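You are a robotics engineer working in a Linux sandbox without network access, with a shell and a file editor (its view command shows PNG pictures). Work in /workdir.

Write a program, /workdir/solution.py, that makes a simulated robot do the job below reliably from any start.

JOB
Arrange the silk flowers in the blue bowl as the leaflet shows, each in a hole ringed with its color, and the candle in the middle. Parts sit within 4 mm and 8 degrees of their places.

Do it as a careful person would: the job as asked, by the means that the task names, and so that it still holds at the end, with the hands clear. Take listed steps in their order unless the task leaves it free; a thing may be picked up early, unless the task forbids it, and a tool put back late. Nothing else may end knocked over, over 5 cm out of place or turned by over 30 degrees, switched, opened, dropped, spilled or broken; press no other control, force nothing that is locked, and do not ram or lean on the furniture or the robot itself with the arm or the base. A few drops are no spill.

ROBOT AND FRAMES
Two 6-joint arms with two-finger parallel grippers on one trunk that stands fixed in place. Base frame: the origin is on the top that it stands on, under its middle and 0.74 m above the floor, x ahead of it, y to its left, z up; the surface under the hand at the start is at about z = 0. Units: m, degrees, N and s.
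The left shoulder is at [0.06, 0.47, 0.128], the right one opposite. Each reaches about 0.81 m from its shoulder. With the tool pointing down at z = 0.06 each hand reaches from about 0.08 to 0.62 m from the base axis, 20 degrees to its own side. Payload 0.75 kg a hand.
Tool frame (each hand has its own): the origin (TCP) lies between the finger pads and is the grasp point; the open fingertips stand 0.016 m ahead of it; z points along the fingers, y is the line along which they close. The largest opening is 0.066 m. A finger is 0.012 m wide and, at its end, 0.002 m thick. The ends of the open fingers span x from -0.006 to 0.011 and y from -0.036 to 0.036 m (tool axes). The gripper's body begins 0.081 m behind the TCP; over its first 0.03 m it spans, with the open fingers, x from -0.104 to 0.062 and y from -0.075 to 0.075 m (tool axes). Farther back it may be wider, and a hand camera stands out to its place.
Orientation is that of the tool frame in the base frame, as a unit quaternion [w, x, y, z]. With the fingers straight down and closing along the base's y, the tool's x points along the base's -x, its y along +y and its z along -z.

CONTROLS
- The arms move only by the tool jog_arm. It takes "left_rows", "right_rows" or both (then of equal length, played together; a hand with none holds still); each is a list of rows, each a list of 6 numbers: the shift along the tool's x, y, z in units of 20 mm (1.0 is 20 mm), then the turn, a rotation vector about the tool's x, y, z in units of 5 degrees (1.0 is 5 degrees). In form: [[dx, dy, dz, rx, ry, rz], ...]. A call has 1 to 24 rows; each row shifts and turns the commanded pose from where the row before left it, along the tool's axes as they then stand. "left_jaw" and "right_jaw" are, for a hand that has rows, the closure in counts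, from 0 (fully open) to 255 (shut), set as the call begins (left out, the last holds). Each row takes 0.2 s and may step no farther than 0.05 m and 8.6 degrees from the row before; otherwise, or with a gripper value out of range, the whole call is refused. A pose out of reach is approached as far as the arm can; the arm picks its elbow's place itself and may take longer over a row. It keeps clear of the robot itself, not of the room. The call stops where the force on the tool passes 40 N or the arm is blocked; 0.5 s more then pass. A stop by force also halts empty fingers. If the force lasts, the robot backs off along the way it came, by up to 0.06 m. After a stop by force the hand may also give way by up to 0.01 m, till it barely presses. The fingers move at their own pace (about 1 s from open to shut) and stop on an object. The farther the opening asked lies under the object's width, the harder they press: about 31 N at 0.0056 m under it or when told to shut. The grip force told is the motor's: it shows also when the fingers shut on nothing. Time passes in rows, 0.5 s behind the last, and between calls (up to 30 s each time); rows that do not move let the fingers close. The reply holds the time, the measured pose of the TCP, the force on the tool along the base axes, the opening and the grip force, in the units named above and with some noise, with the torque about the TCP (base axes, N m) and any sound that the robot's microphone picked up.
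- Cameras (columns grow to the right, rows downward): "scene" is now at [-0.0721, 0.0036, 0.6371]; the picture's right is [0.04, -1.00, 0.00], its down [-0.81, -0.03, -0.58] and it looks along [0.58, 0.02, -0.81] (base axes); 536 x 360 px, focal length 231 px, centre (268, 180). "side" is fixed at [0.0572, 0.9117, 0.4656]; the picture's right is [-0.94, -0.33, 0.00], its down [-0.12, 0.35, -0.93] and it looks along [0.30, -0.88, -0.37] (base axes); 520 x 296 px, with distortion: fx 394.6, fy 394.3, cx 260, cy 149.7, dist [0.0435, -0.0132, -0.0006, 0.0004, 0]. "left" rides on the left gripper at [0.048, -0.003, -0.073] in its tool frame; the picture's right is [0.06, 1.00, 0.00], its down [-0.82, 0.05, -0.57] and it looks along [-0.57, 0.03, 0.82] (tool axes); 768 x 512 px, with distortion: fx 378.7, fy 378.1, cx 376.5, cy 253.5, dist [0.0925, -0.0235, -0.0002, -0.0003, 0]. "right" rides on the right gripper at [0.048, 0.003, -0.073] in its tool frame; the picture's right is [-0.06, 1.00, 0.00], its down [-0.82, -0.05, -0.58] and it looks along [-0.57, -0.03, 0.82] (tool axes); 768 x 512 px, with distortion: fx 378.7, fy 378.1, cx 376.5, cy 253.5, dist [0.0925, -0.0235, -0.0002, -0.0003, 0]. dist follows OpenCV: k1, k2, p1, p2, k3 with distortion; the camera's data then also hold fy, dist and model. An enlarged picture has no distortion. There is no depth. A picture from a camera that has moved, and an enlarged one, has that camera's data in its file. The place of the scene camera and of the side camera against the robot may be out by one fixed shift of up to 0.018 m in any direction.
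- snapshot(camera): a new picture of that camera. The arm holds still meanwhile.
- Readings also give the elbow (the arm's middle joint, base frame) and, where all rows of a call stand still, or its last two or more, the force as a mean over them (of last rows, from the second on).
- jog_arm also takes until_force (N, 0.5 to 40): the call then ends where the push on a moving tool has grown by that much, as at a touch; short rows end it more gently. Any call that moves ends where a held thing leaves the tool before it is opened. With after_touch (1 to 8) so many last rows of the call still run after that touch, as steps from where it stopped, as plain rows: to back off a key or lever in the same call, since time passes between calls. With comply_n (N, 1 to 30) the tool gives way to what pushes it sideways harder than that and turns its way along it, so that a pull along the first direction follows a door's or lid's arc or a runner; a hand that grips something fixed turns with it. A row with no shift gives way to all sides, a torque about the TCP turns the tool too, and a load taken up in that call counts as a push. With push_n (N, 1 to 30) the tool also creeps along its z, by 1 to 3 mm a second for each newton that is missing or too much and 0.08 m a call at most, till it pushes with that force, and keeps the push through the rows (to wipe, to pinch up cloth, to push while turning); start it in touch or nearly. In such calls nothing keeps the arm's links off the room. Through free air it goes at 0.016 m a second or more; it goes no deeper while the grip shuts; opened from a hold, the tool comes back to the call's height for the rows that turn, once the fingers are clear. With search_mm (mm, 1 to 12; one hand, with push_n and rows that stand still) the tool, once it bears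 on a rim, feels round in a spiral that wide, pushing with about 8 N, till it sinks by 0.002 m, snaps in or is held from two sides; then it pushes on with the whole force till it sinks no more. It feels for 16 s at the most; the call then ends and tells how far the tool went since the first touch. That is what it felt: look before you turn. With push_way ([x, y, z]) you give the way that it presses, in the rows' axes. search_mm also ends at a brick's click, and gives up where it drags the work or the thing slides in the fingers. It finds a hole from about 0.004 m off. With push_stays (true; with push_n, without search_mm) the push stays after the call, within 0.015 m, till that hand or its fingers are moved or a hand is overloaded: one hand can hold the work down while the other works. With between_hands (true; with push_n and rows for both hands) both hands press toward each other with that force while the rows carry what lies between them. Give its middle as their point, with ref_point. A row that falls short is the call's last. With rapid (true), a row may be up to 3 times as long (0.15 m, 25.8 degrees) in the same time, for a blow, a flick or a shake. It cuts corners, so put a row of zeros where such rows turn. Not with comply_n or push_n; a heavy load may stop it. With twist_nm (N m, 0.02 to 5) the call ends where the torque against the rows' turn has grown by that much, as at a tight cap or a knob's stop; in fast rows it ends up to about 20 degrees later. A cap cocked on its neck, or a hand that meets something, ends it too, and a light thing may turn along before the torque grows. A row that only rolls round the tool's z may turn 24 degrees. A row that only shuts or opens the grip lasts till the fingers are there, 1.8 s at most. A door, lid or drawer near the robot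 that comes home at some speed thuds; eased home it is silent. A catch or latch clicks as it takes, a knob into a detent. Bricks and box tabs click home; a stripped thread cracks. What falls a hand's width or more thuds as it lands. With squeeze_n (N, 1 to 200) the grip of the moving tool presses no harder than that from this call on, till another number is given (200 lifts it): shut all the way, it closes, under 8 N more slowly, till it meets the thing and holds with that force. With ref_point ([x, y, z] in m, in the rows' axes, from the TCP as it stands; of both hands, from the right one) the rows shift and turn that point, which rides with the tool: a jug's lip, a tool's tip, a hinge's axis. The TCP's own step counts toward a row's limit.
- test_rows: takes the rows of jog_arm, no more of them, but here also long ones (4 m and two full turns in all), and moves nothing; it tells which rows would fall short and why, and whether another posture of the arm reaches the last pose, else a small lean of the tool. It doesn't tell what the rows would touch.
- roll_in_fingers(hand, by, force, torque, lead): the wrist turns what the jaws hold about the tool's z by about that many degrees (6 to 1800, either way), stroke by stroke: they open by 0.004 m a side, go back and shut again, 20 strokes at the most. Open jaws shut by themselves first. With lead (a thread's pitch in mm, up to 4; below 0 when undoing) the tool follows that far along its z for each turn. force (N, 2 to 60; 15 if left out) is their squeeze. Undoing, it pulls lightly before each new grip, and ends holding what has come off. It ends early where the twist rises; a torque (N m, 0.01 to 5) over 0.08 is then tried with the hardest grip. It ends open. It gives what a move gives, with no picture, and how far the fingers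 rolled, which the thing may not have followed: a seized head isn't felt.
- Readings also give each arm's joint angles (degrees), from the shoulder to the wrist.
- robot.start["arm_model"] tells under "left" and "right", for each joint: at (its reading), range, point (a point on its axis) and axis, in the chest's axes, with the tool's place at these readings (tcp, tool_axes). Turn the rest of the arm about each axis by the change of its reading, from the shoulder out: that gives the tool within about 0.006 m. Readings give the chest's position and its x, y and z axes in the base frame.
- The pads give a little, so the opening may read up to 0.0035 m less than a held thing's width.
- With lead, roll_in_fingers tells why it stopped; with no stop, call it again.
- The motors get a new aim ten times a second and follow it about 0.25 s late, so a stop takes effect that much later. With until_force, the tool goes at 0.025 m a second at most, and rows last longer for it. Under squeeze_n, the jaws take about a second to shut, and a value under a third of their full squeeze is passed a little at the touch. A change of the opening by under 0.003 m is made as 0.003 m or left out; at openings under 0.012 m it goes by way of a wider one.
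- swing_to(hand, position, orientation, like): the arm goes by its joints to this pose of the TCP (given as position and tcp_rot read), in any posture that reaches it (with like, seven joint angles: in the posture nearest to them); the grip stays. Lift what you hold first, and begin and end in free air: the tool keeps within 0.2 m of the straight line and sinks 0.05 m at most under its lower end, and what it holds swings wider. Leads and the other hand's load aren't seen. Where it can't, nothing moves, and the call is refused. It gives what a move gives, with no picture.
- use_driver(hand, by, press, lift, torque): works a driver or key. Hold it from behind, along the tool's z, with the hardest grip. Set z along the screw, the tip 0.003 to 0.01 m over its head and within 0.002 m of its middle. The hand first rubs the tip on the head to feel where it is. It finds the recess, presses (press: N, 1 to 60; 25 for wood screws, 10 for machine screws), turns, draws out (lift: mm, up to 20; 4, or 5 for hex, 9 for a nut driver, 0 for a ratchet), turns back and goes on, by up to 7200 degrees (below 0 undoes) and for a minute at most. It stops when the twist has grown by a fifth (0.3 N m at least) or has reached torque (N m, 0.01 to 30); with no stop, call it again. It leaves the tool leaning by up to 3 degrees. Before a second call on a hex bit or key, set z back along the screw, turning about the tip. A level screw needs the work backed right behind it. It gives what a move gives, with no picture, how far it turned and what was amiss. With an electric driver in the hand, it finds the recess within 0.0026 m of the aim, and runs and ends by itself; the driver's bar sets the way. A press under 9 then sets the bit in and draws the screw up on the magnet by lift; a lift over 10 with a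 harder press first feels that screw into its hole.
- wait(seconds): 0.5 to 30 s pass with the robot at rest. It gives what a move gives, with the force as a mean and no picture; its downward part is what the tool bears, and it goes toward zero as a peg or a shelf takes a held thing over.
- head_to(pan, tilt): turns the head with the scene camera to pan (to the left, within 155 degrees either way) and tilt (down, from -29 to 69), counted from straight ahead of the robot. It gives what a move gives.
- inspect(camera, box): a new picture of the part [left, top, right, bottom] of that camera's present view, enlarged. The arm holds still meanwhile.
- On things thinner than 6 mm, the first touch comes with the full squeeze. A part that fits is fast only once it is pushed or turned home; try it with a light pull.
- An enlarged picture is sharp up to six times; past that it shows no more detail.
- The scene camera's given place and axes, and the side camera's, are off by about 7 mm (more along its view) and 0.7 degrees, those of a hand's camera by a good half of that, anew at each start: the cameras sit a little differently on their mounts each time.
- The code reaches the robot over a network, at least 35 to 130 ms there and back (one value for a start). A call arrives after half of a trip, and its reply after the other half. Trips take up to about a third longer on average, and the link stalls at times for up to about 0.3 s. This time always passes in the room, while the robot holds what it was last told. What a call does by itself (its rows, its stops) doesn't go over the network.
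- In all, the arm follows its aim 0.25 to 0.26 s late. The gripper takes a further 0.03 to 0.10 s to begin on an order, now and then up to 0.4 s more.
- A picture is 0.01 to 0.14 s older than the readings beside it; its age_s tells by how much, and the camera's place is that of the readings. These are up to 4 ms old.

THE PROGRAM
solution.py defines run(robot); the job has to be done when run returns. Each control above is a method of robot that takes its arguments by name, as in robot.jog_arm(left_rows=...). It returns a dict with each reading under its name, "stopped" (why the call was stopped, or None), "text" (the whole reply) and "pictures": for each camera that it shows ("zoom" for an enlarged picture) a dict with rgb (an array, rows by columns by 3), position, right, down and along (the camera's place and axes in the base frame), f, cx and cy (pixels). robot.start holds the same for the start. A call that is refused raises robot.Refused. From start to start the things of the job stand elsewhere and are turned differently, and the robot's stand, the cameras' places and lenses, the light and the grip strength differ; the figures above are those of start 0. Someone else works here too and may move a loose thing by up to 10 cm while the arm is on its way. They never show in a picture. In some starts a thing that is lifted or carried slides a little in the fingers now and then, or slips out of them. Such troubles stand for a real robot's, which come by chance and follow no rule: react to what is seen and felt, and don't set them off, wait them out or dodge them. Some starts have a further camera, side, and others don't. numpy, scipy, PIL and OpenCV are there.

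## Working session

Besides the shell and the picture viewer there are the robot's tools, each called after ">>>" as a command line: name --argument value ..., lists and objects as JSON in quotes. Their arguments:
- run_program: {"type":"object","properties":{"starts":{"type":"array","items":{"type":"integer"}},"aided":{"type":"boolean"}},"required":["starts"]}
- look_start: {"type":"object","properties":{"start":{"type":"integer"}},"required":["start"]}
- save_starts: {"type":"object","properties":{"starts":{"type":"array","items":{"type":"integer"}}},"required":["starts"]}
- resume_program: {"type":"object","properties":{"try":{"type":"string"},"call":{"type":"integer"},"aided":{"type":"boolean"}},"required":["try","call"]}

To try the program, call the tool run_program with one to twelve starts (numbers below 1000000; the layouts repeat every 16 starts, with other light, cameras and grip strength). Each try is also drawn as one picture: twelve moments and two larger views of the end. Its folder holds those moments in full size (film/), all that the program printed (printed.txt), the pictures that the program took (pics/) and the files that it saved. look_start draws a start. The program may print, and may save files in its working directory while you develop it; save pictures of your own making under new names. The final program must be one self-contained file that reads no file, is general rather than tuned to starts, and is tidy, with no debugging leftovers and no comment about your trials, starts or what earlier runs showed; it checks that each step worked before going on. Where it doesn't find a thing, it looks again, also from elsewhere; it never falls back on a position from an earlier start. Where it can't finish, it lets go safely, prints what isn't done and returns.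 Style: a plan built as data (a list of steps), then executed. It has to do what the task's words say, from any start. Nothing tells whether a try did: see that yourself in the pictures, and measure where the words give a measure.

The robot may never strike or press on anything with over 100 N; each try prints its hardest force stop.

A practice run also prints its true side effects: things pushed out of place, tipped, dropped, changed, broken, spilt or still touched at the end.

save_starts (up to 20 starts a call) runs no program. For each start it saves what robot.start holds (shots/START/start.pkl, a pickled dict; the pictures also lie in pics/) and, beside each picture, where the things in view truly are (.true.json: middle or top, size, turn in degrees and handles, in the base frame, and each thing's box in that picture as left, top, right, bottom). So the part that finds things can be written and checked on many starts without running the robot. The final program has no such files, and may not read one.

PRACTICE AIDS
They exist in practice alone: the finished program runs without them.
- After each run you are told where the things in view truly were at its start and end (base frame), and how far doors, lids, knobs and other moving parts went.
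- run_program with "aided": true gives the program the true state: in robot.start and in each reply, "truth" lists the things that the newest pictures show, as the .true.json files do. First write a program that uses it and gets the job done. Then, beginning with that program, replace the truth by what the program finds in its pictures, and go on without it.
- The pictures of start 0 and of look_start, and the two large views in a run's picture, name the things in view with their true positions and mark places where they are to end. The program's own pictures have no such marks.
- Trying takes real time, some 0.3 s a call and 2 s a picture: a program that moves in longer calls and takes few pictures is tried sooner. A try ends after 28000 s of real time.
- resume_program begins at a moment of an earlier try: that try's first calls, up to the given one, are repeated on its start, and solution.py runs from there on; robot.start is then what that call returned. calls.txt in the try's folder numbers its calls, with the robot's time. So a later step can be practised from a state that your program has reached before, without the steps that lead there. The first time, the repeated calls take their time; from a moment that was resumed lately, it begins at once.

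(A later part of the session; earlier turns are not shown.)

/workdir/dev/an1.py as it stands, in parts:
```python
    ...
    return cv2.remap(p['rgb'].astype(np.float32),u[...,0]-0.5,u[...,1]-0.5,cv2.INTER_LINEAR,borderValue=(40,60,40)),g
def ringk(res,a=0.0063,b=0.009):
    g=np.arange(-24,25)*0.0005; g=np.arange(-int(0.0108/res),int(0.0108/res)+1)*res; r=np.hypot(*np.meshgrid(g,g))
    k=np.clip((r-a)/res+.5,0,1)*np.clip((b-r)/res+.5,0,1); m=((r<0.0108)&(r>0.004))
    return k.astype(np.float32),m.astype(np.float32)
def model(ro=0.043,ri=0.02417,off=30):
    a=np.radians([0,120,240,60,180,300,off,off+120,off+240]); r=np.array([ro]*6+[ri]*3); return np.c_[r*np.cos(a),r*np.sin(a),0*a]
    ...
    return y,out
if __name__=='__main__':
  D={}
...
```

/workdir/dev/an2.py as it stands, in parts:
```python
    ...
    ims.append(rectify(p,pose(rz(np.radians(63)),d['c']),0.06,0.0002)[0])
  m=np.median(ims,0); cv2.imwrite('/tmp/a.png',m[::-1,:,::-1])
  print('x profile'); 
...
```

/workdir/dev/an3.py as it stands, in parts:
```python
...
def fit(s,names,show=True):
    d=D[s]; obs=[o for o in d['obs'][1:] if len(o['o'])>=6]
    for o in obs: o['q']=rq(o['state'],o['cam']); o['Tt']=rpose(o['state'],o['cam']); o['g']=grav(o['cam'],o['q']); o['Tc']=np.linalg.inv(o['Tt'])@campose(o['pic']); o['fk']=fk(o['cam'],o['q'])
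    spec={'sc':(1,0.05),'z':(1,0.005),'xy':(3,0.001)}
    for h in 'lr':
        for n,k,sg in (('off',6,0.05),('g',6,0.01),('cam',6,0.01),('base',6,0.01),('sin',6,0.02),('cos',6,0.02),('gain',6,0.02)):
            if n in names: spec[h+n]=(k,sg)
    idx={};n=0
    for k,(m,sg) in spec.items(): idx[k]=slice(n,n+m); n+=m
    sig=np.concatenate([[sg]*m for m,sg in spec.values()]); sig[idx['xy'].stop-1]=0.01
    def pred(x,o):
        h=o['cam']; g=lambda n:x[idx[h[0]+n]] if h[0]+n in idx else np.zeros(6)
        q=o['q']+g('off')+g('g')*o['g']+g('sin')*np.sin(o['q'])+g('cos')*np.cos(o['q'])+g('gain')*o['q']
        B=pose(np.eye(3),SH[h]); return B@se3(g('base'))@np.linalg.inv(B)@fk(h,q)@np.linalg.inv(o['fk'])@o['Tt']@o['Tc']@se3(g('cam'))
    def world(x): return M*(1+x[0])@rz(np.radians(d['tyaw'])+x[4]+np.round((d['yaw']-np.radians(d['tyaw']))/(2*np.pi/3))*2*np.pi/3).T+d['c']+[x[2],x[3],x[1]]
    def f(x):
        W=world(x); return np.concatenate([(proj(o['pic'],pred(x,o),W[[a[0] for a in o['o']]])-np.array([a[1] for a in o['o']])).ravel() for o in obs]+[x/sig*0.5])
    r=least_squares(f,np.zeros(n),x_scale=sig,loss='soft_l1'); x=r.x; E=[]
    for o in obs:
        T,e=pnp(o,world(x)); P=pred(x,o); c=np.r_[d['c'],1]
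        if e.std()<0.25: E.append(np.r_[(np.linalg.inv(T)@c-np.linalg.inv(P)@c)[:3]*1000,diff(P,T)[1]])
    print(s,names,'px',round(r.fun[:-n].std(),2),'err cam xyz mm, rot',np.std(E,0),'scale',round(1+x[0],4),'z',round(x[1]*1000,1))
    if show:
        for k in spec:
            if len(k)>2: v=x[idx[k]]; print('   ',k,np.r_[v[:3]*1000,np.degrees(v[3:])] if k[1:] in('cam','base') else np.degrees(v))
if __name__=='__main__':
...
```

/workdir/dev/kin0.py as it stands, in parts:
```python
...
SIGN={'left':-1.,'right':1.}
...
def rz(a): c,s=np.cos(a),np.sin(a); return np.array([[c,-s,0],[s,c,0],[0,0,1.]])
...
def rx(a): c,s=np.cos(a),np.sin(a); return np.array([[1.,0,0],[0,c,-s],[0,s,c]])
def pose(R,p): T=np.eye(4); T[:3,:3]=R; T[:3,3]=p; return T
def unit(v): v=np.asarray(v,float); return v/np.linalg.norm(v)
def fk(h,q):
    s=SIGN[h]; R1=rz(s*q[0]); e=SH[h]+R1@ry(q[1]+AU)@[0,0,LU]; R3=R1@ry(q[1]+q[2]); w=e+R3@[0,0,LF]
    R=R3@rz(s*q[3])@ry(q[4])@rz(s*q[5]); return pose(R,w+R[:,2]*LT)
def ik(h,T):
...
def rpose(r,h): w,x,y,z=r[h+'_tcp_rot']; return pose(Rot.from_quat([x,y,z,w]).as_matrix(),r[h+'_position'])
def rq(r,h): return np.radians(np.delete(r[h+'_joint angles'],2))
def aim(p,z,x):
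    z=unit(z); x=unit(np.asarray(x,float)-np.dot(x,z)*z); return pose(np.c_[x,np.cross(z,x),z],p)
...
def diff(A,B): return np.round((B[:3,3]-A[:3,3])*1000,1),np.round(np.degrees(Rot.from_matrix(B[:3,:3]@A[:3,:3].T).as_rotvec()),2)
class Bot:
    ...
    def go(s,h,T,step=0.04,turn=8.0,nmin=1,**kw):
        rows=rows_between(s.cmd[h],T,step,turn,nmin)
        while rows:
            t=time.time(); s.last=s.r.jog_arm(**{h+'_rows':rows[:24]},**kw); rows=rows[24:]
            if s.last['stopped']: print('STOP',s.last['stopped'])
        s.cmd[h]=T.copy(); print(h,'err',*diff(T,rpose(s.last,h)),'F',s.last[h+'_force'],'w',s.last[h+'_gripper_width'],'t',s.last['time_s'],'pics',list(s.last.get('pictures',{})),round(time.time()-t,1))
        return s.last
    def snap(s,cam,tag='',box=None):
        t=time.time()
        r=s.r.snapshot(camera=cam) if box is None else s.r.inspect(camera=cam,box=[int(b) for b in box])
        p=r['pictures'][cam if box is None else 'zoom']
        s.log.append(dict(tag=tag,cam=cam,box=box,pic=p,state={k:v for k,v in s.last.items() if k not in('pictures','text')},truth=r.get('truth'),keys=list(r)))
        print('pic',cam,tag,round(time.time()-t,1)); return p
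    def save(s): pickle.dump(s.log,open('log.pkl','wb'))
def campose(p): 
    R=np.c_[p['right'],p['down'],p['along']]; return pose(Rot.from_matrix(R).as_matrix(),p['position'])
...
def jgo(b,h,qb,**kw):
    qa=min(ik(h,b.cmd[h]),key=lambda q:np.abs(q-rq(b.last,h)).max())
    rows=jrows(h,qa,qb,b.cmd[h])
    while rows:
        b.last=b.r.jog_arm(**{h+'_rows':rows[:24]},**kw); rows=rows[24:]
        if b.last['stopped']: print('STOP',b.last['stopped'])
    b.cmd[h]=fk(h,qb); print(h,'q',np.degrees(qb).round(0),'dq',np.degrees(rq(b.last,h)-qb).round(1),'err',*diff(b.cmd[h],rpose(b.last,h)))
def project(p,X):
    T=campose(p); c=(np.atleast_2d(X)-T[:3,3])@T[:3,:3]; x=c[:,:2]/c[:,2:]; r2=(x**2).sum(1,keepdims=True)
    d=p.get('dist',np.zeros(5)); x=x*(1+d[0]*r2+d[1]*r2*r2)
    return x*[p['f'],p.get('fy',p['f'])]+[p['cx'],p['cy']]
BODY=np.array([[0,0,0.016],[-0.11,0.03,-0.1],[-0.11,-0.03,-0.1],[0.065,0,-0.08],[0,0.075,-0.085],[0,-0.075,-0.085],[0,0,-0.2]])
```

```bash
cd /workdir/dev && cat > cal10.py <<'E'
def se3(x): return pose(Rot.from_rotvec(x[3:6]).as_matrix(),x[:3])
OFF={'left':np.radians([-0.38,0.04,-0.05,1.57,1.6,-1.39]),'right':np.radians([0.01,-0.33,-0.13,-0.56,1.84,-2.04])}
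CAM={'left':np.r_[np.array([-1.68,3.96,-3.01])/1000,np.radians([0.43,0.15,-0.07])],'right':np.r_[np.array([1.82,-1.22,0.52])/1000,np.radians([-0.04,0.39,0.01])]}
def truetool(st,h):
    q=rq(st,h); return fk(h,q+OFF[h])@np.linalg.inv(fk(h,q))@rpose(st,h)
def truepic(p,st,h):
    T=truetool(st,h)@np.linalg.inv(rpose(st,h))@campose(p)@se3(CAM[h]); return dict(p,position=T[:3,3],right=T[:3,0],down=T[:3,1],along=T[:3,2])
E
cat > exp3.py <<'E'
import builtins
LOG=open('dev.txt','w')
def print(*a,**k): builtins.print(*a,file=LOG,flush=True,**k)
def run(robot):
    b=Bot(robot); rng=np.random.default_rng(1)
    candle=np.array([0.443,0.417,0.102])
    Tc={h:np.linalg.inv(rpose(robot.start,h))@campose(robot.start['pictures'][h])@se3(CAM[h]) for h in SIGN}
    def ok(h,q,zmin=0.09):
        T=fk(h,q); P=BODY@T[:3,:3].T+T[:3,3]
        return P[:,2].min()>zmin and P[:,0].max()<0.56 and np.hypot(P[:,0],P[:,1]).min()>0.1 and all(p[2]>0.24 or np.linalg.norm(p[:2]-candle[:2])>0.08 for p in P) and q[4]>0.2
    park={h:np.radians([0,-25,85,0,100,0]) for h in SIGN}; cur=dict(park)
    for h in SIGN: jgo(b,h,park[h])
    def look(h,X,az,el,d,half,tag):
        X=np.array(X); az,el=np.radians([az,el]); v=np.array([np.cos(el)*np.cos(az),np.cos(el)*np.sin(az),np.sin(el)]); best=None; q=cur[h]
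        for r in np.arange(0,6.28,0.1):
            C=aim(X+v*d,-v,[0.3,0.2,1])@pose(rz(r)@rx(-0.33),[0,0,0])
            for x in ik(h,C@np.linalg.inv(Tc[h])):
                if ok(h,x) and all(ok(h,q+(x-q)*t,0.075) for t in np.linspace(0,1,12)) and (best is None or np.abs(x-q).max()<np.abs(best-q).max()): best=x
        if best is None: builtins.print('no view',tag); return
        jgo(b,h,best-OFF[h]); cur[h]=best
        for _ in range(2): b.go(h,pose(np.eye(3),fk(h,best-OFF[h])[:3,3]-rpose(b.last,h)[:3,3])@b.cmd[h])
        shot(h,X,half,tag)
    def shot(h,X,half,tag):
        p=robot.start['pictures'][h]; T=truetool(b.last,h)@Tc[h]; u=project(dict(p,position=T[:3,3],right=T[:3,0],down=T[:3,1],along=T[:3,2]),X)[0]; w=half*p['f']/np.linalg.norm(X-T[:3,3])
        b.snap(h,tag,[max(0,u[0]-1.5*w),max(0,u[1]-w),min(768,u[0]+1.5*w),min(512,u[1]+w)])
    look('left',[0.241,0.329,0.016],0,89,0.25,0.07,'mum')
    look('left',[0.348,0.279,0.016],0,89,0.25,0.07,'mum')
    look('left',[0.423,0.072,0.06],0,89,0.25,0.09,'bowl')
    for az in (120,170): look('left',[0.423,0.072,0.05],az,40,0.3,0.09,'bowl')
    look('left',[0.443,0.417,0.1],220,35,0.33,0.11,'candle')
    fr=np.array([0.19,0.105,0.03])
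    for a in (63,):
        for t in (12,18,24,30): look('left',fr+0.0445*np.array([np.cos(np.radians(a)),np.sin(np.radians(a)),0]),a,90-t,0.2,0.02,f'white{t}')
    for t in (12,18,24,30): look('left',fr+0.0445*np.array([np.cos(np.radians(123)),np.sin(np.radians(123)),0]),123,90-t,0.2,0.02,f'red{t}')
    for t in (2,6,10,14): look('left',fr+0.025*np.array([np.cos(np.radians(93)),np.sin(np.radians(93)),0]),93,90-t,0.2,0.02,f'yellow{t}')
    look('left',fr,93,89,0.2,0.03,'cup'); look('left',fr,93,35,0.25,0.05,'cup')
    jgo(b,'left',park['left'])
    look('right',[0.188,-0.096,0.011],0,89,0.27,0.095,'tulip')
    look('right',[0.137,-0.027,0.013],-30,80,0.25,0.07,'rose')
    look('right',[0.466,-0.085,0.011],-90,70,0.27,0.095,'tulip')
    look('right',[0.277,-0.232,0.032],-90,50,0.25,0.07,'rose')
    jgo(b,'right',park['right']); cur['right']=park['right']
    G=np.array([0.27,0.17,0.2])
    first=True
    for x,jaw,tag in (([-1,0,0],0,'gside'),([0,-1,0],0,'gfront'),([0,-1,0],255,'gfront shut'),([0,1,0],255,'gback shut')):
        q=ik('left',aim(G,[0,0,-1],x))[0]; jgo(b,'left',q-OFF['left']); b.go('left',b.cmd['left'],nmin=6,left_jaw=jaw)
        if first: look('right',G+[0,0,0.06],-90,10,0.36,0.11,tag); first=False
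        else: shot('right',G+[0,0,0.06],0.11,tag)
        shot('right',G+[0,0,0.02],0.045,tag+' tip'); b.snap('left','own '+tag)
    b.save()
E
cat kin0.py cal10.py exp3.py > ../solution.py
```

```text
(no output)
```

>>> run_program --starts '[10]'

```text
start 10: the program ran to its end; ended at 122 s after 123 calls; force stops 0; side effects: none; picture: runs/006_start10/film.png
truly, at the start (base frame, m): footed bowl middle [0.423, 0.072, 0.036], turned 13.0 degrees; flower frog middle [0.19, 0.105, 0.027], turned 63.0 degrees; white silk chrysanthemum middle [0.355, -0.45, 0.016], turned 36.0 degrees; red silk rose middle [0.522, -0.256, 0.013], turned -114.0 degrees; white silk chrysanthemum middle [0.241, 0.329, 0.016], turned -12.0 degrees; red silk rose middle [0.137, -0.027, 0.013], turned 62.0 degrees; white silk chrysanthemum middle [0.348, 0.279, 0.016], turned -101.0 degrees; red silk rose middle [0.277, -0.232, 0.032], turned 71.0 degrees; yellow silk tulip middle [0.188, -0.096, 0.011], turned 45.0 degrees; yellow silk tulip middle [0.466, -0.085, 0.011], turned -101.0 degrees; yellow silk tulip middle [0.474, -0.383, 0.011], turned 156.0 degrees; taper candle middle [0.443, 0.417, 0.102], turned -91.0 degrees; stem holder middle [0.324, -0.258, 0.018], turned -94.0 degrees; stem holder middle [0.434, -0.265, 0.018], turned -94.0 degrees; stem holder middle [0.442, 0.349, 0.018], turned -91.0 degrees; centerpiece leaflet middle [0.677, 0.121, 0.133], turned -91.0 degrees
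truly, at the end (base frame, m): footed bowl middle [0.423, 0.072, 0.036], turned 13.0 degrees; flower frog middle [0.19, 0.105, 0.027], turned 63.0 degrees; white silk chrysanthemum middle [0.355, -0.45, 0.016], turned 36.0 degrees; red silk rose middle [0.522, -0.256, 0.013], turned -114.0 degrees; white silk chrysanthemum middle [0.241, 0.329, 0.016], turned -12.0 degrees; red silk rose middle [0.137, -0.027, 0.013], turned 62.0 degrees; white silk chrysanthemum middle [0.348, 0.279, 0.016], turned -101.0 degrees; red silk rose middle [0.277, -0.232, 0.032], turned 71.0 degrees; yellow silk tulip middle [0.188, -0.096, 0.011], turned 45.0 degrees; yellow silk tulip middle [0.466, -0.085, 0.011], turned -101.0 degrees; yellow silk tulip middle [0.474, -0.383, 0.011], turned 156.0 degrees; taper candle middle [0.443, 0.417, 0.102], turned -91.0 degrees; stem holder middle [0.442, 0.349, 0.018], turned -91.0 degrees; stem holder middle [0.324, -0.258, 0.018], turned -94.0 degrees; stem holder middle [0.434, -0.265, 0.018], turned -94.0 degrees; centerpiece leaflet middle [0.677, 0.121, 0.133], turned -91.0 degrees
```

```bash
cd /workdir/dev && cat > an4.py <<'E'
from kin0 import *
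exec(open('cal10.py').read())
L=pickle.load(open('../runs/006_start10/log.pkl','rb'))
for l in L: l['p']=truepic(l['pic'],l['state'],l['cam'])
def ortho(p,o,ex,ey,xr,yr,res,grid=0.01,gamma=0.6):
    gx=np.arange(xr[0],xr[1],res); gy=np.arange(yr[1],yr[0],-res); X,Y=np.meshgrid(gx,gy); P=o+X.reshape(-1,1)*ex+Y.reshape(-1,1)*ey
    u=project(p,P).reshape(len(gy),len(gx),2).astype(np.float32)
    im=cv2.remap(p['rgb'][...,::-1].copy(),u[...,0]-.5,u[...,1]-.5,cv2.INTER_LINEAR); im=(255*(im/255.)**gamma).astype(np.uint8); ov=im.copy()
    for v in np.arange(np.ceil(xr[0]/grid),xr[1]/grid):
        c=int(round((v*grid-xr[0])/res)); cv2.line(ov,(c,0),(c,len(gy)),(255,255,0),1); cv2.putText(im,str(int(round(v*grid*1000))),(c+1,10),0,0.33,(255,255,255),1)
    for v in np.arange(np.ceil(yr[0]/grid),yr[1]/grid):
        c=int(round((yr[1]-v*grid)/res)); cv2.line(ov,(0,c),(len(gx),c),(255,255,0),1); cv2.putText(im,str(int(round(v*grid*1000))),(1,c-2),0,0.33,(255,255,255),1)
    return cv2.addWeighted(im,0.75,ov,0.25,0)
if __name__=='__main__':
  print([(i,l['tag']) for i,l in enumerate(L)])
  ims=[]
  for i,c,hd,tilt in ((0,[0.241,0.329,0.016],-12,78),(21,[0.137,-0.027,0.013],62-90,79),(20,[0.188,-0.096,0.011],-45,85)):
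    a=np.radians(hd); t=np.radians(tilt); ex=np.array([np.cos(a)*np.sin(t),np.sin(a)*np.sin(t),np.cos(t)]); ey=np.array([-np.sin(a),np.cos(a),0])
    ims.append(ortho(L[i]['p'],np.array(c),ex,ey,(-0.1,0.1),(-0.033,0.033),0.0002))
  cv2.imwrite('/tmp/a.png',np.vstack(ims))
E
python3 an4.py
```

```text
[(0, 'mum'), (1, 'mum'), (2, 'bowl'), (3, 'bowl'), (4, 'bowl'), (5, 'candle'), (6, 'white12'), (7, 'white18'), (8, 'white24'), (9, 'white30'), (10, 'red12'), (11, 'red18'), (12, 'red24'), (13, 'red30'), (14, 'yellow2'), (15, 'yellow6'), (16, 'yellow10'), (17, 'yellow14'), (18, 'cup'), (19, 'cup'), (20, 'tulip'), (21, 'rose'), (22, 'tulip'), (23, 'rose'), (24, 'gside'), (25, 'gside tip'), (26, 'own gside'), (27, 'gfront'), (28, 'gfront tip'), (29, 'own gfront'), (30, 'gfront shut'), (31, 'gfront shut tip'), (32, 'own gfront shut'), (33, 'gback shut'), (34, 'gback shut tip'), (35, 'own gback shut')]
```

View /tmp/a.png

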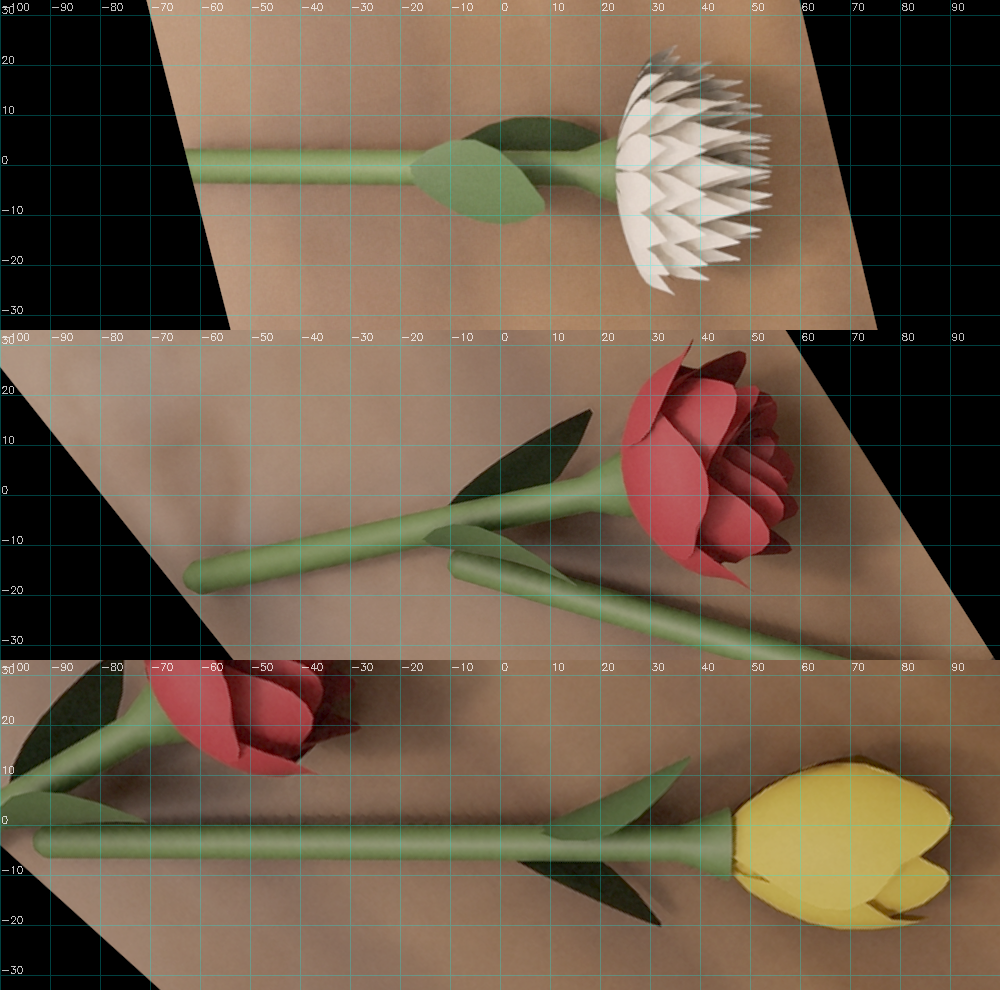

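```bash
cd /workdir/dev && cat > an5.py <<'E'
from an4 import *
fr=np.array([0.19,0.105,0.03]); ims=[]
for i in range(6,18):
    a,r=[(63,0.0445),(123,0.0445),(93,0.025)][(i-6)//4]; a=np.radians(a); er=np.array([np.cos(a),np.sin(a),0]); et=np.array([-np.sin(a),np.cos(a),0]); c=fr+r*er
    v=L[i]['p']['position']-c; im=ortho(L[i]['p'],c,er,et,(-0.011,0.011),(-0.011,0.011),0.0001,grid=0.1,gamma=0.35)
    cv2.putText(im,'%.1f %.1f'%(np.degrees(np.arctan2(v@er,v[2])),np.degrees(np.arctan2(v@et,v[2]))),(5,215),0,0.5,(0,0,0),1); ims.append(im[:220,:220])
cv2.imwrite('/tmp/a.png',np.vstack([np.hstack(ims[k:k+4]) for k in (0,4,8)]))
ims=[]
for i,ax in ((24,0),(30,1)):
    T=truetool(L[i]['state'],'left'); ims.append(ortho(L[i]['p'],T[:3,3]+(T[:3,1]*-0.033 if ax==0 else 0),T[:3,ax],-T[:3,2],(-0.125,0.08) if ax==0 else (-0.085,0.085),(-0.03,0.2),0.0003,gamma=0.5))
    print(L[i]['state']['left_gripper_width'])
cv2.imwrite('/tmp/b.png',np.hstack(ims))
E
python3 an5.py
```

```text
0.0659
0.0
```

View /tmp/a.png

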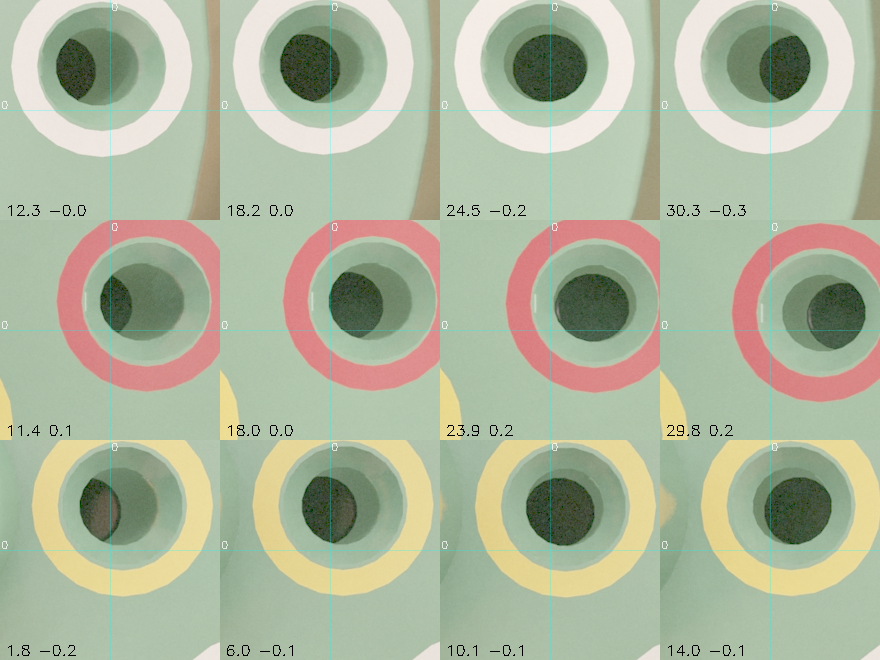

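View /tmp/b.png

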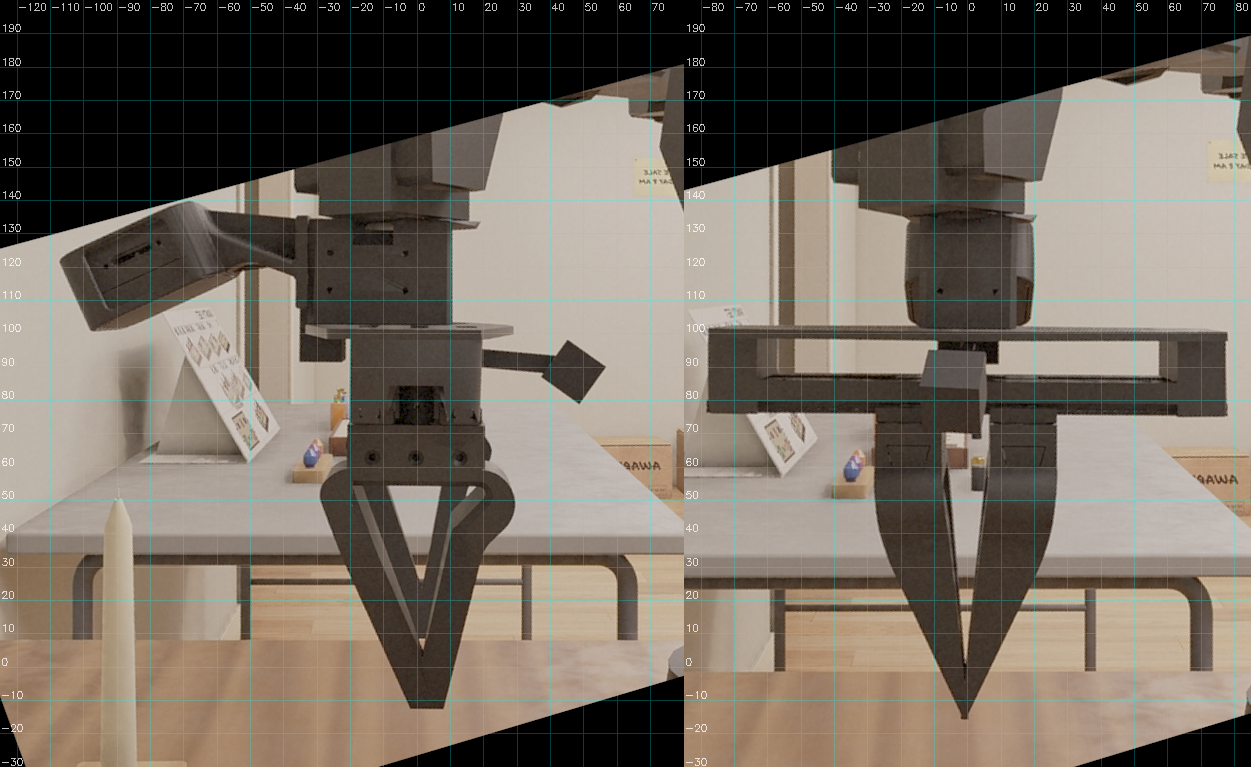

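```bash
cd /workdir/dev && sed -i 's/ro=0.043,ri=0.02417/ro=0.0445,ri=0.025/; s/a=0.0063,b=0.009/a=0.0065,b=0.0092/' an1.py && python3 an1.py >/dev/null && sed -i "s/if len(k)>2: v=x\[idx\[k\]\]; print('   ',k,np.r_\[v\[:3\]\*1000,np.degrees(v\[3:\])\] if k\[1:\] in('cam','base') else np.degrees(v))/if k[0] in 'lr': v=x[idx[k]]; print('   ',k,np.r_[v[:3]*1000,np.degrees(v[3:])] if k[1:] in('cam','base') else np.degrees(v))/; s/'z',round(x\[1\]\*1000,1))/'z',round(x[1]*1000,1),'xy',x[2:4]*1000,'yaw',round(np.degrees(x[4]),2))/" an3.py && cat > an6.py <<'E'
from an3 import *
for s in (10,26,9):
    fit(s,['off','cam'],False); fit(s,['off','cam','g'],True)
E
python3 an6.py; cat > an7.py <<'E'
from an4 import *
ims=[]
c=np.array([0.423-0.0045,0.072+0.0014,0.0])
ims.append(ortho(L[2]['p'],c+[0,0,0.07],np.array([1.,0,0]),np.array([0,1.,0]),(-0.09,0.09),(-0.09,0.09),0.0003))
for i in (4,):
    v=L[i]['p']['position']-c; ex=unit([-v[1],v[0],0]); ims.append(ortho(L[i]['p'],c,ex,np.array([0,0,1.]),(-0.09,0.09),(-0.04,0.14),0.0003))
top=np.hstack([i[:600,:600] for i in ims]); ims=[]
c=np.array([0.443-0.0045,0.417+0.0014,0]); v=L[5]['p']['position']-c; ex=unit([-v[1],v[0],0]); ims.append(ortho(L[5]['p'],c,ex,np.array([0,0,1.]),(-0.03,0.03),(0.0,0.21),0.00035)[:600])
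c=np.array([0.19-0.0045,0.105+0.0014,0]); v=L[19]['p']['position']-c; ex=unit([-v[1],v[0],0]); ims.append(ortho(L[19]['p'],c,ex,np.array([0,0,1.]),(-0.03,0.03),(0.0,0.09),0.00015)[:600])
ims.append(ortho(L[18]['p'],c+[0,0,0.054],np.array([1.,0,0]),np.array([0,1.,0]),(-0.03,0.03),(-0.03,0.03),0.0001,gamma=0.4)[:600])
bot=np.hstack(ims); bot=np.pad(bot,((0,0),(0,max(0,1200-bot.shape[1])),(0,0)))[:,:1200]
cv2.imwrite('/tmp/a.png',np.vstack([top,bot]))
E
python3 an7.py
```

```text
10 ['off', 'cam'] px 0.38 err cam xyz mm, rot [0.19 0.26 0.5  0.22 0.28 0.1 ] scale 0.9951 z -1.1 xy [-2.54 -1.16] yaw 0.03
10 ['off', 'cam', 'g'] px 0.36 err cam xyz mm, rot [0.17 0.25 0.48 0.19 0.29 0.1 ] scale 0.9976 z -0.4 xy [-3.17 -1.81] yaw 0.16
    loff [-0.38  0.06 -0.02  1.58  1.61 -1.39]
    lg [ 0.   -0.01 -0.14  0.06  0.24 -0.05]
    lcam [-1.68  3.93 -2.89  0.43  0.14 -0.05]
    roff [ 0.01 -0.33 -0.13 -0.55  1.84 -2.01]
    rg [-0.    0.03 -0.01  0.01 -0.09 -0.2 ]
    rcam [ 1.8  -1.26  0.75 -0.04  0.4   0.01]
26 ['off', 'cam'] px 0.33 err cam xyz mm, rot [0.17 0.24 0.42 0.27 0.35 0.11] scale 1.001 z -0.7 xy [ 0.2  -1.23] yaw 0.13
26 ['off', 'cam', 'g'] px 0.3 err cam xyz mm, rot [0.16 0.22 0.37 0.25 0.36 0.1 ] scale 1.0018 z -1.3 xy [-0.67 -0.41] yaw 0.16
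    loff [-0.88 -0.14 -0.24  1.61  1.63 -1.85]
    lg [ 0.    0.03 -0.02  0.53  0.16 -0.01]
    lcam [  1.57  -2.3  -11.64   0.02  -0.07   0.09]
    roff [-0.13  0.09 -0.43 -0.65  1.78 -1.55]
    rg [ 0.   -0.01  0.02 -0.01  0.18  0.01]
    rcam [-0.47  3.05  0.92  0.27  0.61 -0.27]
9 ['off', 'cam'] px 0.36 err cam xyz mm, rot [0.2  0.2  0.43 0.37 0.37 0.1 ] scale 1.0005 z -0.7 xy [-0.92 -0.32] yaw -0.61
9 ['off', 'cam', 'g'] px 0.34 err cam xyz mm, rot [0.19 0.2  0.45 0.38 0.37 0.1 ] scale 1.0004 z -1.1 xy [-0.45  0.23] yaw -0.58
    loff [ 2.16  0.76 -0.36 -3.32 -1.05 -0.18]
    lg [-0.    0.02 -0.03  0.23  0.19 -0.09]
    lcam [ 0.22 -0.15  3.56  0.23 -0.14  0.07]
    roff [ 0.35 -0.1  -0.29 -0.61 -0.7  -2.1 ]
    rg [-0.   -0.03  0.14 -0.16 -0.2   0.33]
    rcam [-2.59  2.16  4.94  0.24 -0.05 -0.1 ]
```

View /tmp/a.png

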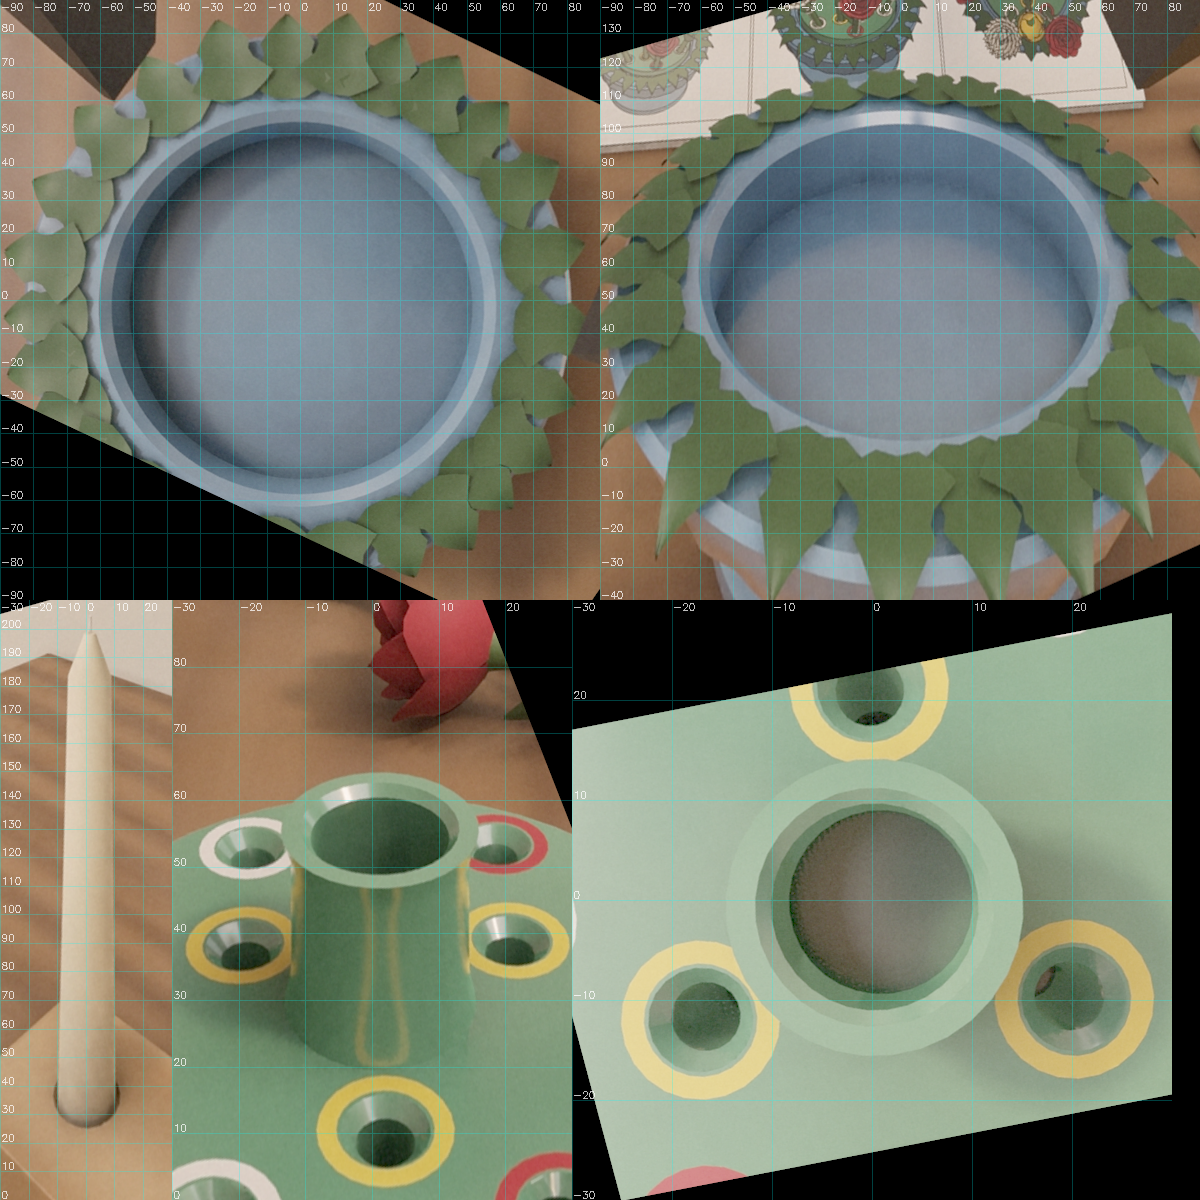

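```bash
cd /workdir/dev && sed -i "s/'xy':(3,0.001)/'xy':(3,0.00003)/" an3.py && python3 - <<'E'
from an3 import *
fit(10,['off','cam'],True)
E
```

```text
10 ['off', 'cam'] px 0.43 err cam xyz mm, rot [0.25 0.28 0.46 0.28 0.32 0.14] scale 0.9949 z 0.2 xy [-0.01 -0.11] yaw -0.1
    loff [-0.89 -0.07 -0.41  1.54  1.63 -2.06]
    lcam [-1.92  4.01 -2.61  0.46  0.23  0.11]
    roff [-0.19 -0.18 -0.37 -0.62  1.71 -1.65]
    rcam [ 1.99 -1.85  2.84  0.04  0.49 -0.25]
```

```bash
cd /workdir/dev && cat > cal10.py <<'E'
def se3(x): return pose(Rot.from_rotvec(x[3:6]).as_matrix(),x[:3])
OFF={'left':np.radians([-0.89,-0.07,-0.41,1.54,1.63,-2.06]),'right':np.radians([-0.19,-0.18,-0.37,-0.62,1.71,-1.65])}
CAM={'left':np.r_[np.array([-1.92,4.01,-2.61])/1000,np.radians([0.46,0.23,0.11])],'right':np.r_[np.array([1.99,-1.85,2.84])/1000,np.radians([0.04,0.49,-0.25])]}
def truetool(st,h):
    q=rq(st,h); return fk(h,q+OFF[h])@np.linalg.inv(fk(h,q))@rpose(st,h)
def truepic(p,st,h):
    T=truetool(st,h)@np.linalg.inv(rpose(st,h))@campose(p)@se3(CAM[h]); return dict(p,position=T[:3,3],right=T[:3,0],down=T[:3,1],along=T[:3,2])
import builtins
LOG=None
def print(*a,**k):
    global LOG
    LOG=LOG or open('dev.txt','w'); builtins.print(*a,file=LOG,flush=True,**k)
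def qnear(b,h,T): return min(ik(h,T),key=lambda q:np.abs(q-rq(b.last,h)).max())
def tgo(b,h,T,fix=2,step=0.04,**kw):
    R=fk(h,qnear(b,h,T)-OFF[h]); b.go(h,R,step=step,**kw)
    for _ in range(fix): b.go(h,R@np.linalg.inv(rpose(b.last,h))@b.cmd[h])
    print('  true err',*diff(T,truetool(b.last,h)))
def tj(b,h,T,**kw): jgo(b,h,qnear(b,h,T)-OFF[h],**kw)
def zoom(b,X,half,tag):
    p=b.r.start['pictures']['scene']; u=project(p,X)[0]; w=half*p['f']/np.linalg.norm(X-p['position'])
    b.snap('scene',tag,[max(0,u[0]-1.5*w),max(0,u[1]-w),min(536,u[0]+1.5*w),min(360,u[1]+w)])
    print(tag,[(t['name'][:6],t['centre'],t['yaw'],t['tilt']) for t in b.log[-1]['truth'] or [] if np.linalg.norm(t['centre']-X)<0.09])
def sh(T,d): return pose(np.eye(3),d)@T
E
cat > exp4.py <<'E'
def run(robot):
    b=Bot(robot)
    park={h:np.radians([0,-25,85,0,100,0]) for h in SIGN}
    for h in SIGN: jgo(b,h,park[h])
    def trial(h,c,hd,tilt,dh,th,flip,spot,tag,sq):
        a=np.radians(hd); t=np.radians(tilt); ax=np.array([np.cos(a)*np.sin(t),np.sin(a)*np.sin(t),np.cos(t)]); H=np.array(c)+ax*dh
        up=unit([0,0,1]-ax*ax[2]); th=np.radians(th); z=-ax*np.cos(th)-up*np.sin(th)
        G=aim(H,z,-ax*flip)@pose(np.eye(3),[-0.002,0,-0.002])
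        tj(b,h,sh(G,[0,0,0.12]),**{h+'_jaw':0}); tgo(b,h,G@pose(np.eye(3),[0,0,-0.04]),fix=1); tgo(b,h,G,step=0.01)
        b.go(h,b.cmd[h],nmin=7,squeeze_n=sq,**{h+'_jaw':255}); print('GRIP',b.last[h+'_gripper_width'],b.last[h+'_gripper_force']); zoom(b,H,0.1,tag+' grasp')
        tgo(b,h,sh(G,[0,0,0.12]),fix=0); zoom(b,H+[0,0,0.12],0.1,tag+' lifted'); b.snap(h,tag)
        F=np.linalg.inv(G)@aim(H,ax,up)   # head frame in tool
        s=0.0595+dh if dh<0.055 else 0.0895+dh
        W=aim([spot[0],spot[1],s+0.03],[0,0,1],[0,1,0]); W=min((W@pose(rz(r),[0,0,0])@np.linalg.inv(F) for r in (0,np.pi)),key=lambda T:min([np.abs(q-rq(b.last,h)).max() for q in ik(h,T)]+[9]))
        tj(b,h,sh(W,[0,0,0.05])); tgo(b,h,W,fix=1); zoom(b,W[:3,3]-[0,0,0.04],0.1,tag+' up'); b.snap(h,tag+' up'); print('W',W[:3,3],'width',b.last[h+'_gripper_width'])
        for dz in (0.028,0.034,0.04):
            tgo(b,h,sh(W,[0,0,-dz]),fix=0,step=0.005); zoom(b,W[:3,3]-[0,0,0.06],0.1,tag+f' press{dz}'); print('F',b.last[h+'_force'],b.last[h+'_gripper_width'])
        tgo(b,h,sh(W,[0,0,0.05]),fix=0); b.snap(h,tag+' after')
        tj(b,h,sh(G,[0,0,0.12])); tgo(b,h,sh(G,[0,0,0.01]),fix=0); b.go(h,b.cmd[h],nmin=5,**{h+'_jaw':0}); tgo(b,h,sh(G,[0,0,0.15]),fix=0); jgo(b,h,park[h])
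    trial('left',[0.241,0.329,0.016],-12,78,0.041,45,1,[0.3,0.2],'mum',15)
    trial('right',[0.188,-0.096,0.011],-45,85,0.069,50,1,[0.3,-0.05],'tulip',15)
    trial('right',[0.137,-0.027,0.013],-14,79,0.041,45,1,[0.3,-0.05],'rose',15)
    b.save()
E
cat kin0.py cal10.py exp4.py > ../solution.py
```

```text
(no output)
```

>>> run_program --starts '[10]' --aided true

```text
start 10: the program ran to its end; ended at 111 s after 89 calls; force stops 0; side effects: none; picture: runs/007_start10/film.png
truly, at the start (base frame, m): footed bowl middle [0.423, 0.072, 0.036], turned 13.0 degrees; flower frog middle [0.19, 0.105, 0.027], turned 63.0 degrees; white silk chrysanthemum middle [0.355, -0.45, 0.016], turned 36.0 degrees; red silk rose middle [0.522, -0.256, 0.013], turned -114.0 degrees; white silk chrysanthemum middle [0.241, 0.329, 0.016], turned -12.0 degrees; red silk rose middle [0.137, -0.027, 0.013], turned 62.0 degrees; white silk chrysanthemum middle [0.348, 0.279, 0.016], turned -101.0 degrees; red silk rose middle [0.277, -0.232, 0.032], turned 71.0 degrees; yellow silk tulip middle [0.188, -0.096, 0.011], turned 45.0 degrees; yellow silk tulip middle [0.466, -0.085, 0.011], turned -101.0 degrees; yellow silk tulip middle [0.474, -0.383, 0.011], turned 156.0 degrees; taper candle middle [0.443, 0.417, 0.102], turned -91.0 degrees; stem holder middle [0.324, -0.258, 0.018], turned -94.0 degrees; stem holder middle [0.434, -0.265, 0.018], turned -94.0 degrees; stem holder middle [0.442, 0.349, 0.018], turned -91.0 degrees; centerpiece leaflet middle [0.677, 0.121, 0.133], turned -91.0 degrees
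truly, at the end (base frame, m): footed bowl middle [0.423, 0.072, 0.036], turned 13.0 degrees; flower frog middle [0.19, 0.105, 0.027], turned 63.0 degrees; white silk chrysanthemum middle [0.355, -0.45, 0.016], turned 36.0 degrees; red silk rose middle [0.522, -0.256, 0.013], turned -114.0 degrees; white silk chrysanthemum middle [0.239, 0.324, 0.016], turned -11.0 degrees; red silk rose middle [0.141, -0.028, 0.013], turned 65.0 degrees; white silk chrysanthemum middle [0.348, 0.279, 0.016], turned -101.0 degrees; red silk rose middle [0.267, -0.219, 0.032], turned 66.0 degrees; yellow silk tulip middle [0.187, -0.099, 0.011], turned 51.0 degrees; yellow silk tulip middle [0.466, -0.085, 0.011], turned -101.0 degrees; yellow silk tulip middle [0.474, -0.383, 0.011], turned 156.0 degrees; taper candle middle [0.443, 0.417, 0.102], turned -91.0 degrees; stem holder middle [0.442, 0.349, 0.018], turned -91.0 degrees; stem holder middle [0.324, -0.258, 0.018], turned -94.0 degrees; stem holder middle [0.434, -0.265, 0.018], turned -94.0 degrees
```

```bash
cd /workdir/runs/007_start10; grep -E "GRIP|STOP|^mum|^tulip|^rose|^F|^W" dev.txt | cut -c1-170; python3 - <<'E'
import pickle,cv2,numpy as np
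L=pickle.load(open('log.pkl','rb'))
ims=[]
for l in L:
    if l['tag'].split()[-1] in('grasp','up','press0.04','after') :
        i=cv2.resize(l['pic']['rgb'][...,::-1],(402,270),interpolation=cv2.INTER_AREA); i=(255*(i/255.)**0.7).astype(np.uint8); cv2.putText(i,l['tag'],(5,15),0,0.5,(255,255,255),1); ims.append(i)
ims=[i for k,i in enumerate(ims) if k%5!=4]
cv2.imwrite('/tmp/a.png',np.vstack([np.hstack(ims[k:k+4]) for k in range(0,12,4)]))
E
```

```text
GRIP 0.0374 12.9
mum grasp [('white ', [0.241, 0.329, 0.016], -12.0, 78), ('white ', [0.348, 0.279, 0.016], -101.0, 78)]
mum lifted [('white ', [0.243, 0.329, 0.132], -17.0, 78)]
mum up [('white ', [0.301, 0.2, 0.089], -90.0, 2)]
W [0.3        0.2        0.13332843] width 0.037
mum press0.028 [('white ', [0.302, 0.199, 0.066], -91.0, 2)]
F [0.7, -0.9, 0.1] 0.037
mum press0.034 [('white ', [0.301, 0.199, 0.06], -90.0, 2)]
F [0.6, -0.5, 2.1] 0.0366
mum press0.04 [('white ', [0.302, 0.198, 0.06], -91.0, 2)]
F [-1.1, 0.8, 7.8] 0.0366
GRIP 0.0237 13.4
tulip grasp [('red si', [0.267, -0.219, 0.032], 66.0, 60), ('yellow', [0.188, -0.095, 0.011], 46.0, 85)]
tulip lifted [('yellow', [0.189, -0.096, 0.125], 45.0, 86)]
tulip up [('yellow', [0.301, -0.052, 0.117], -173.0, 2)]
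W [ 0.3        -0.05024651  0.19131766] width 0.0237
tulip press0.028 [('yellow', [0.301, -0.052, 0.097], -173.0, 2)]
F [-0.4, 1.0, 1.8] 0.0237
tulip press0.034 [('yellow', [0.302, -0.052, 0.091], -173.0, 2)]
F [0.7, 0.6, 1.2] 0.0237
tulip press0.04 [('yellow', [0.301, -0.051, 0.09], -173.0, 2)]
F [-0.2, 0.1, 4.2] 0.0237
GRIP 0.0333 12.2
rose grasp [('red si', [0.138, -0.027, 0.013], 63.0, 80), ('yellow', [0.187, -0.099, 0.011], 51.0, 85)]
rose lifted [('red si', [0.14, -0.027, 0.126], 62.0, 79)]
rose up [('red si', [0.3, -0.054, 0.089], 129.0, 1)]
W [ 0.3        -0.05        0.13332843] width 0.0326
rose press0.028 [('red si', [0.3, -0.051, 0.068], 130.0, 1)]
F [-0.3, 0.4, 1.8] 0.0326
rose press0.034 [('red si', [0.3, -0.051, 0.061], 130.0, 1)]
F [0.2, -0.4, 1.4] 0.0326
rose press0.04 [('red si', [0.301, -0.05, 0.06], 130.0, 1)]
F [-0.5, -0.2, 4.8] 0.0326
```

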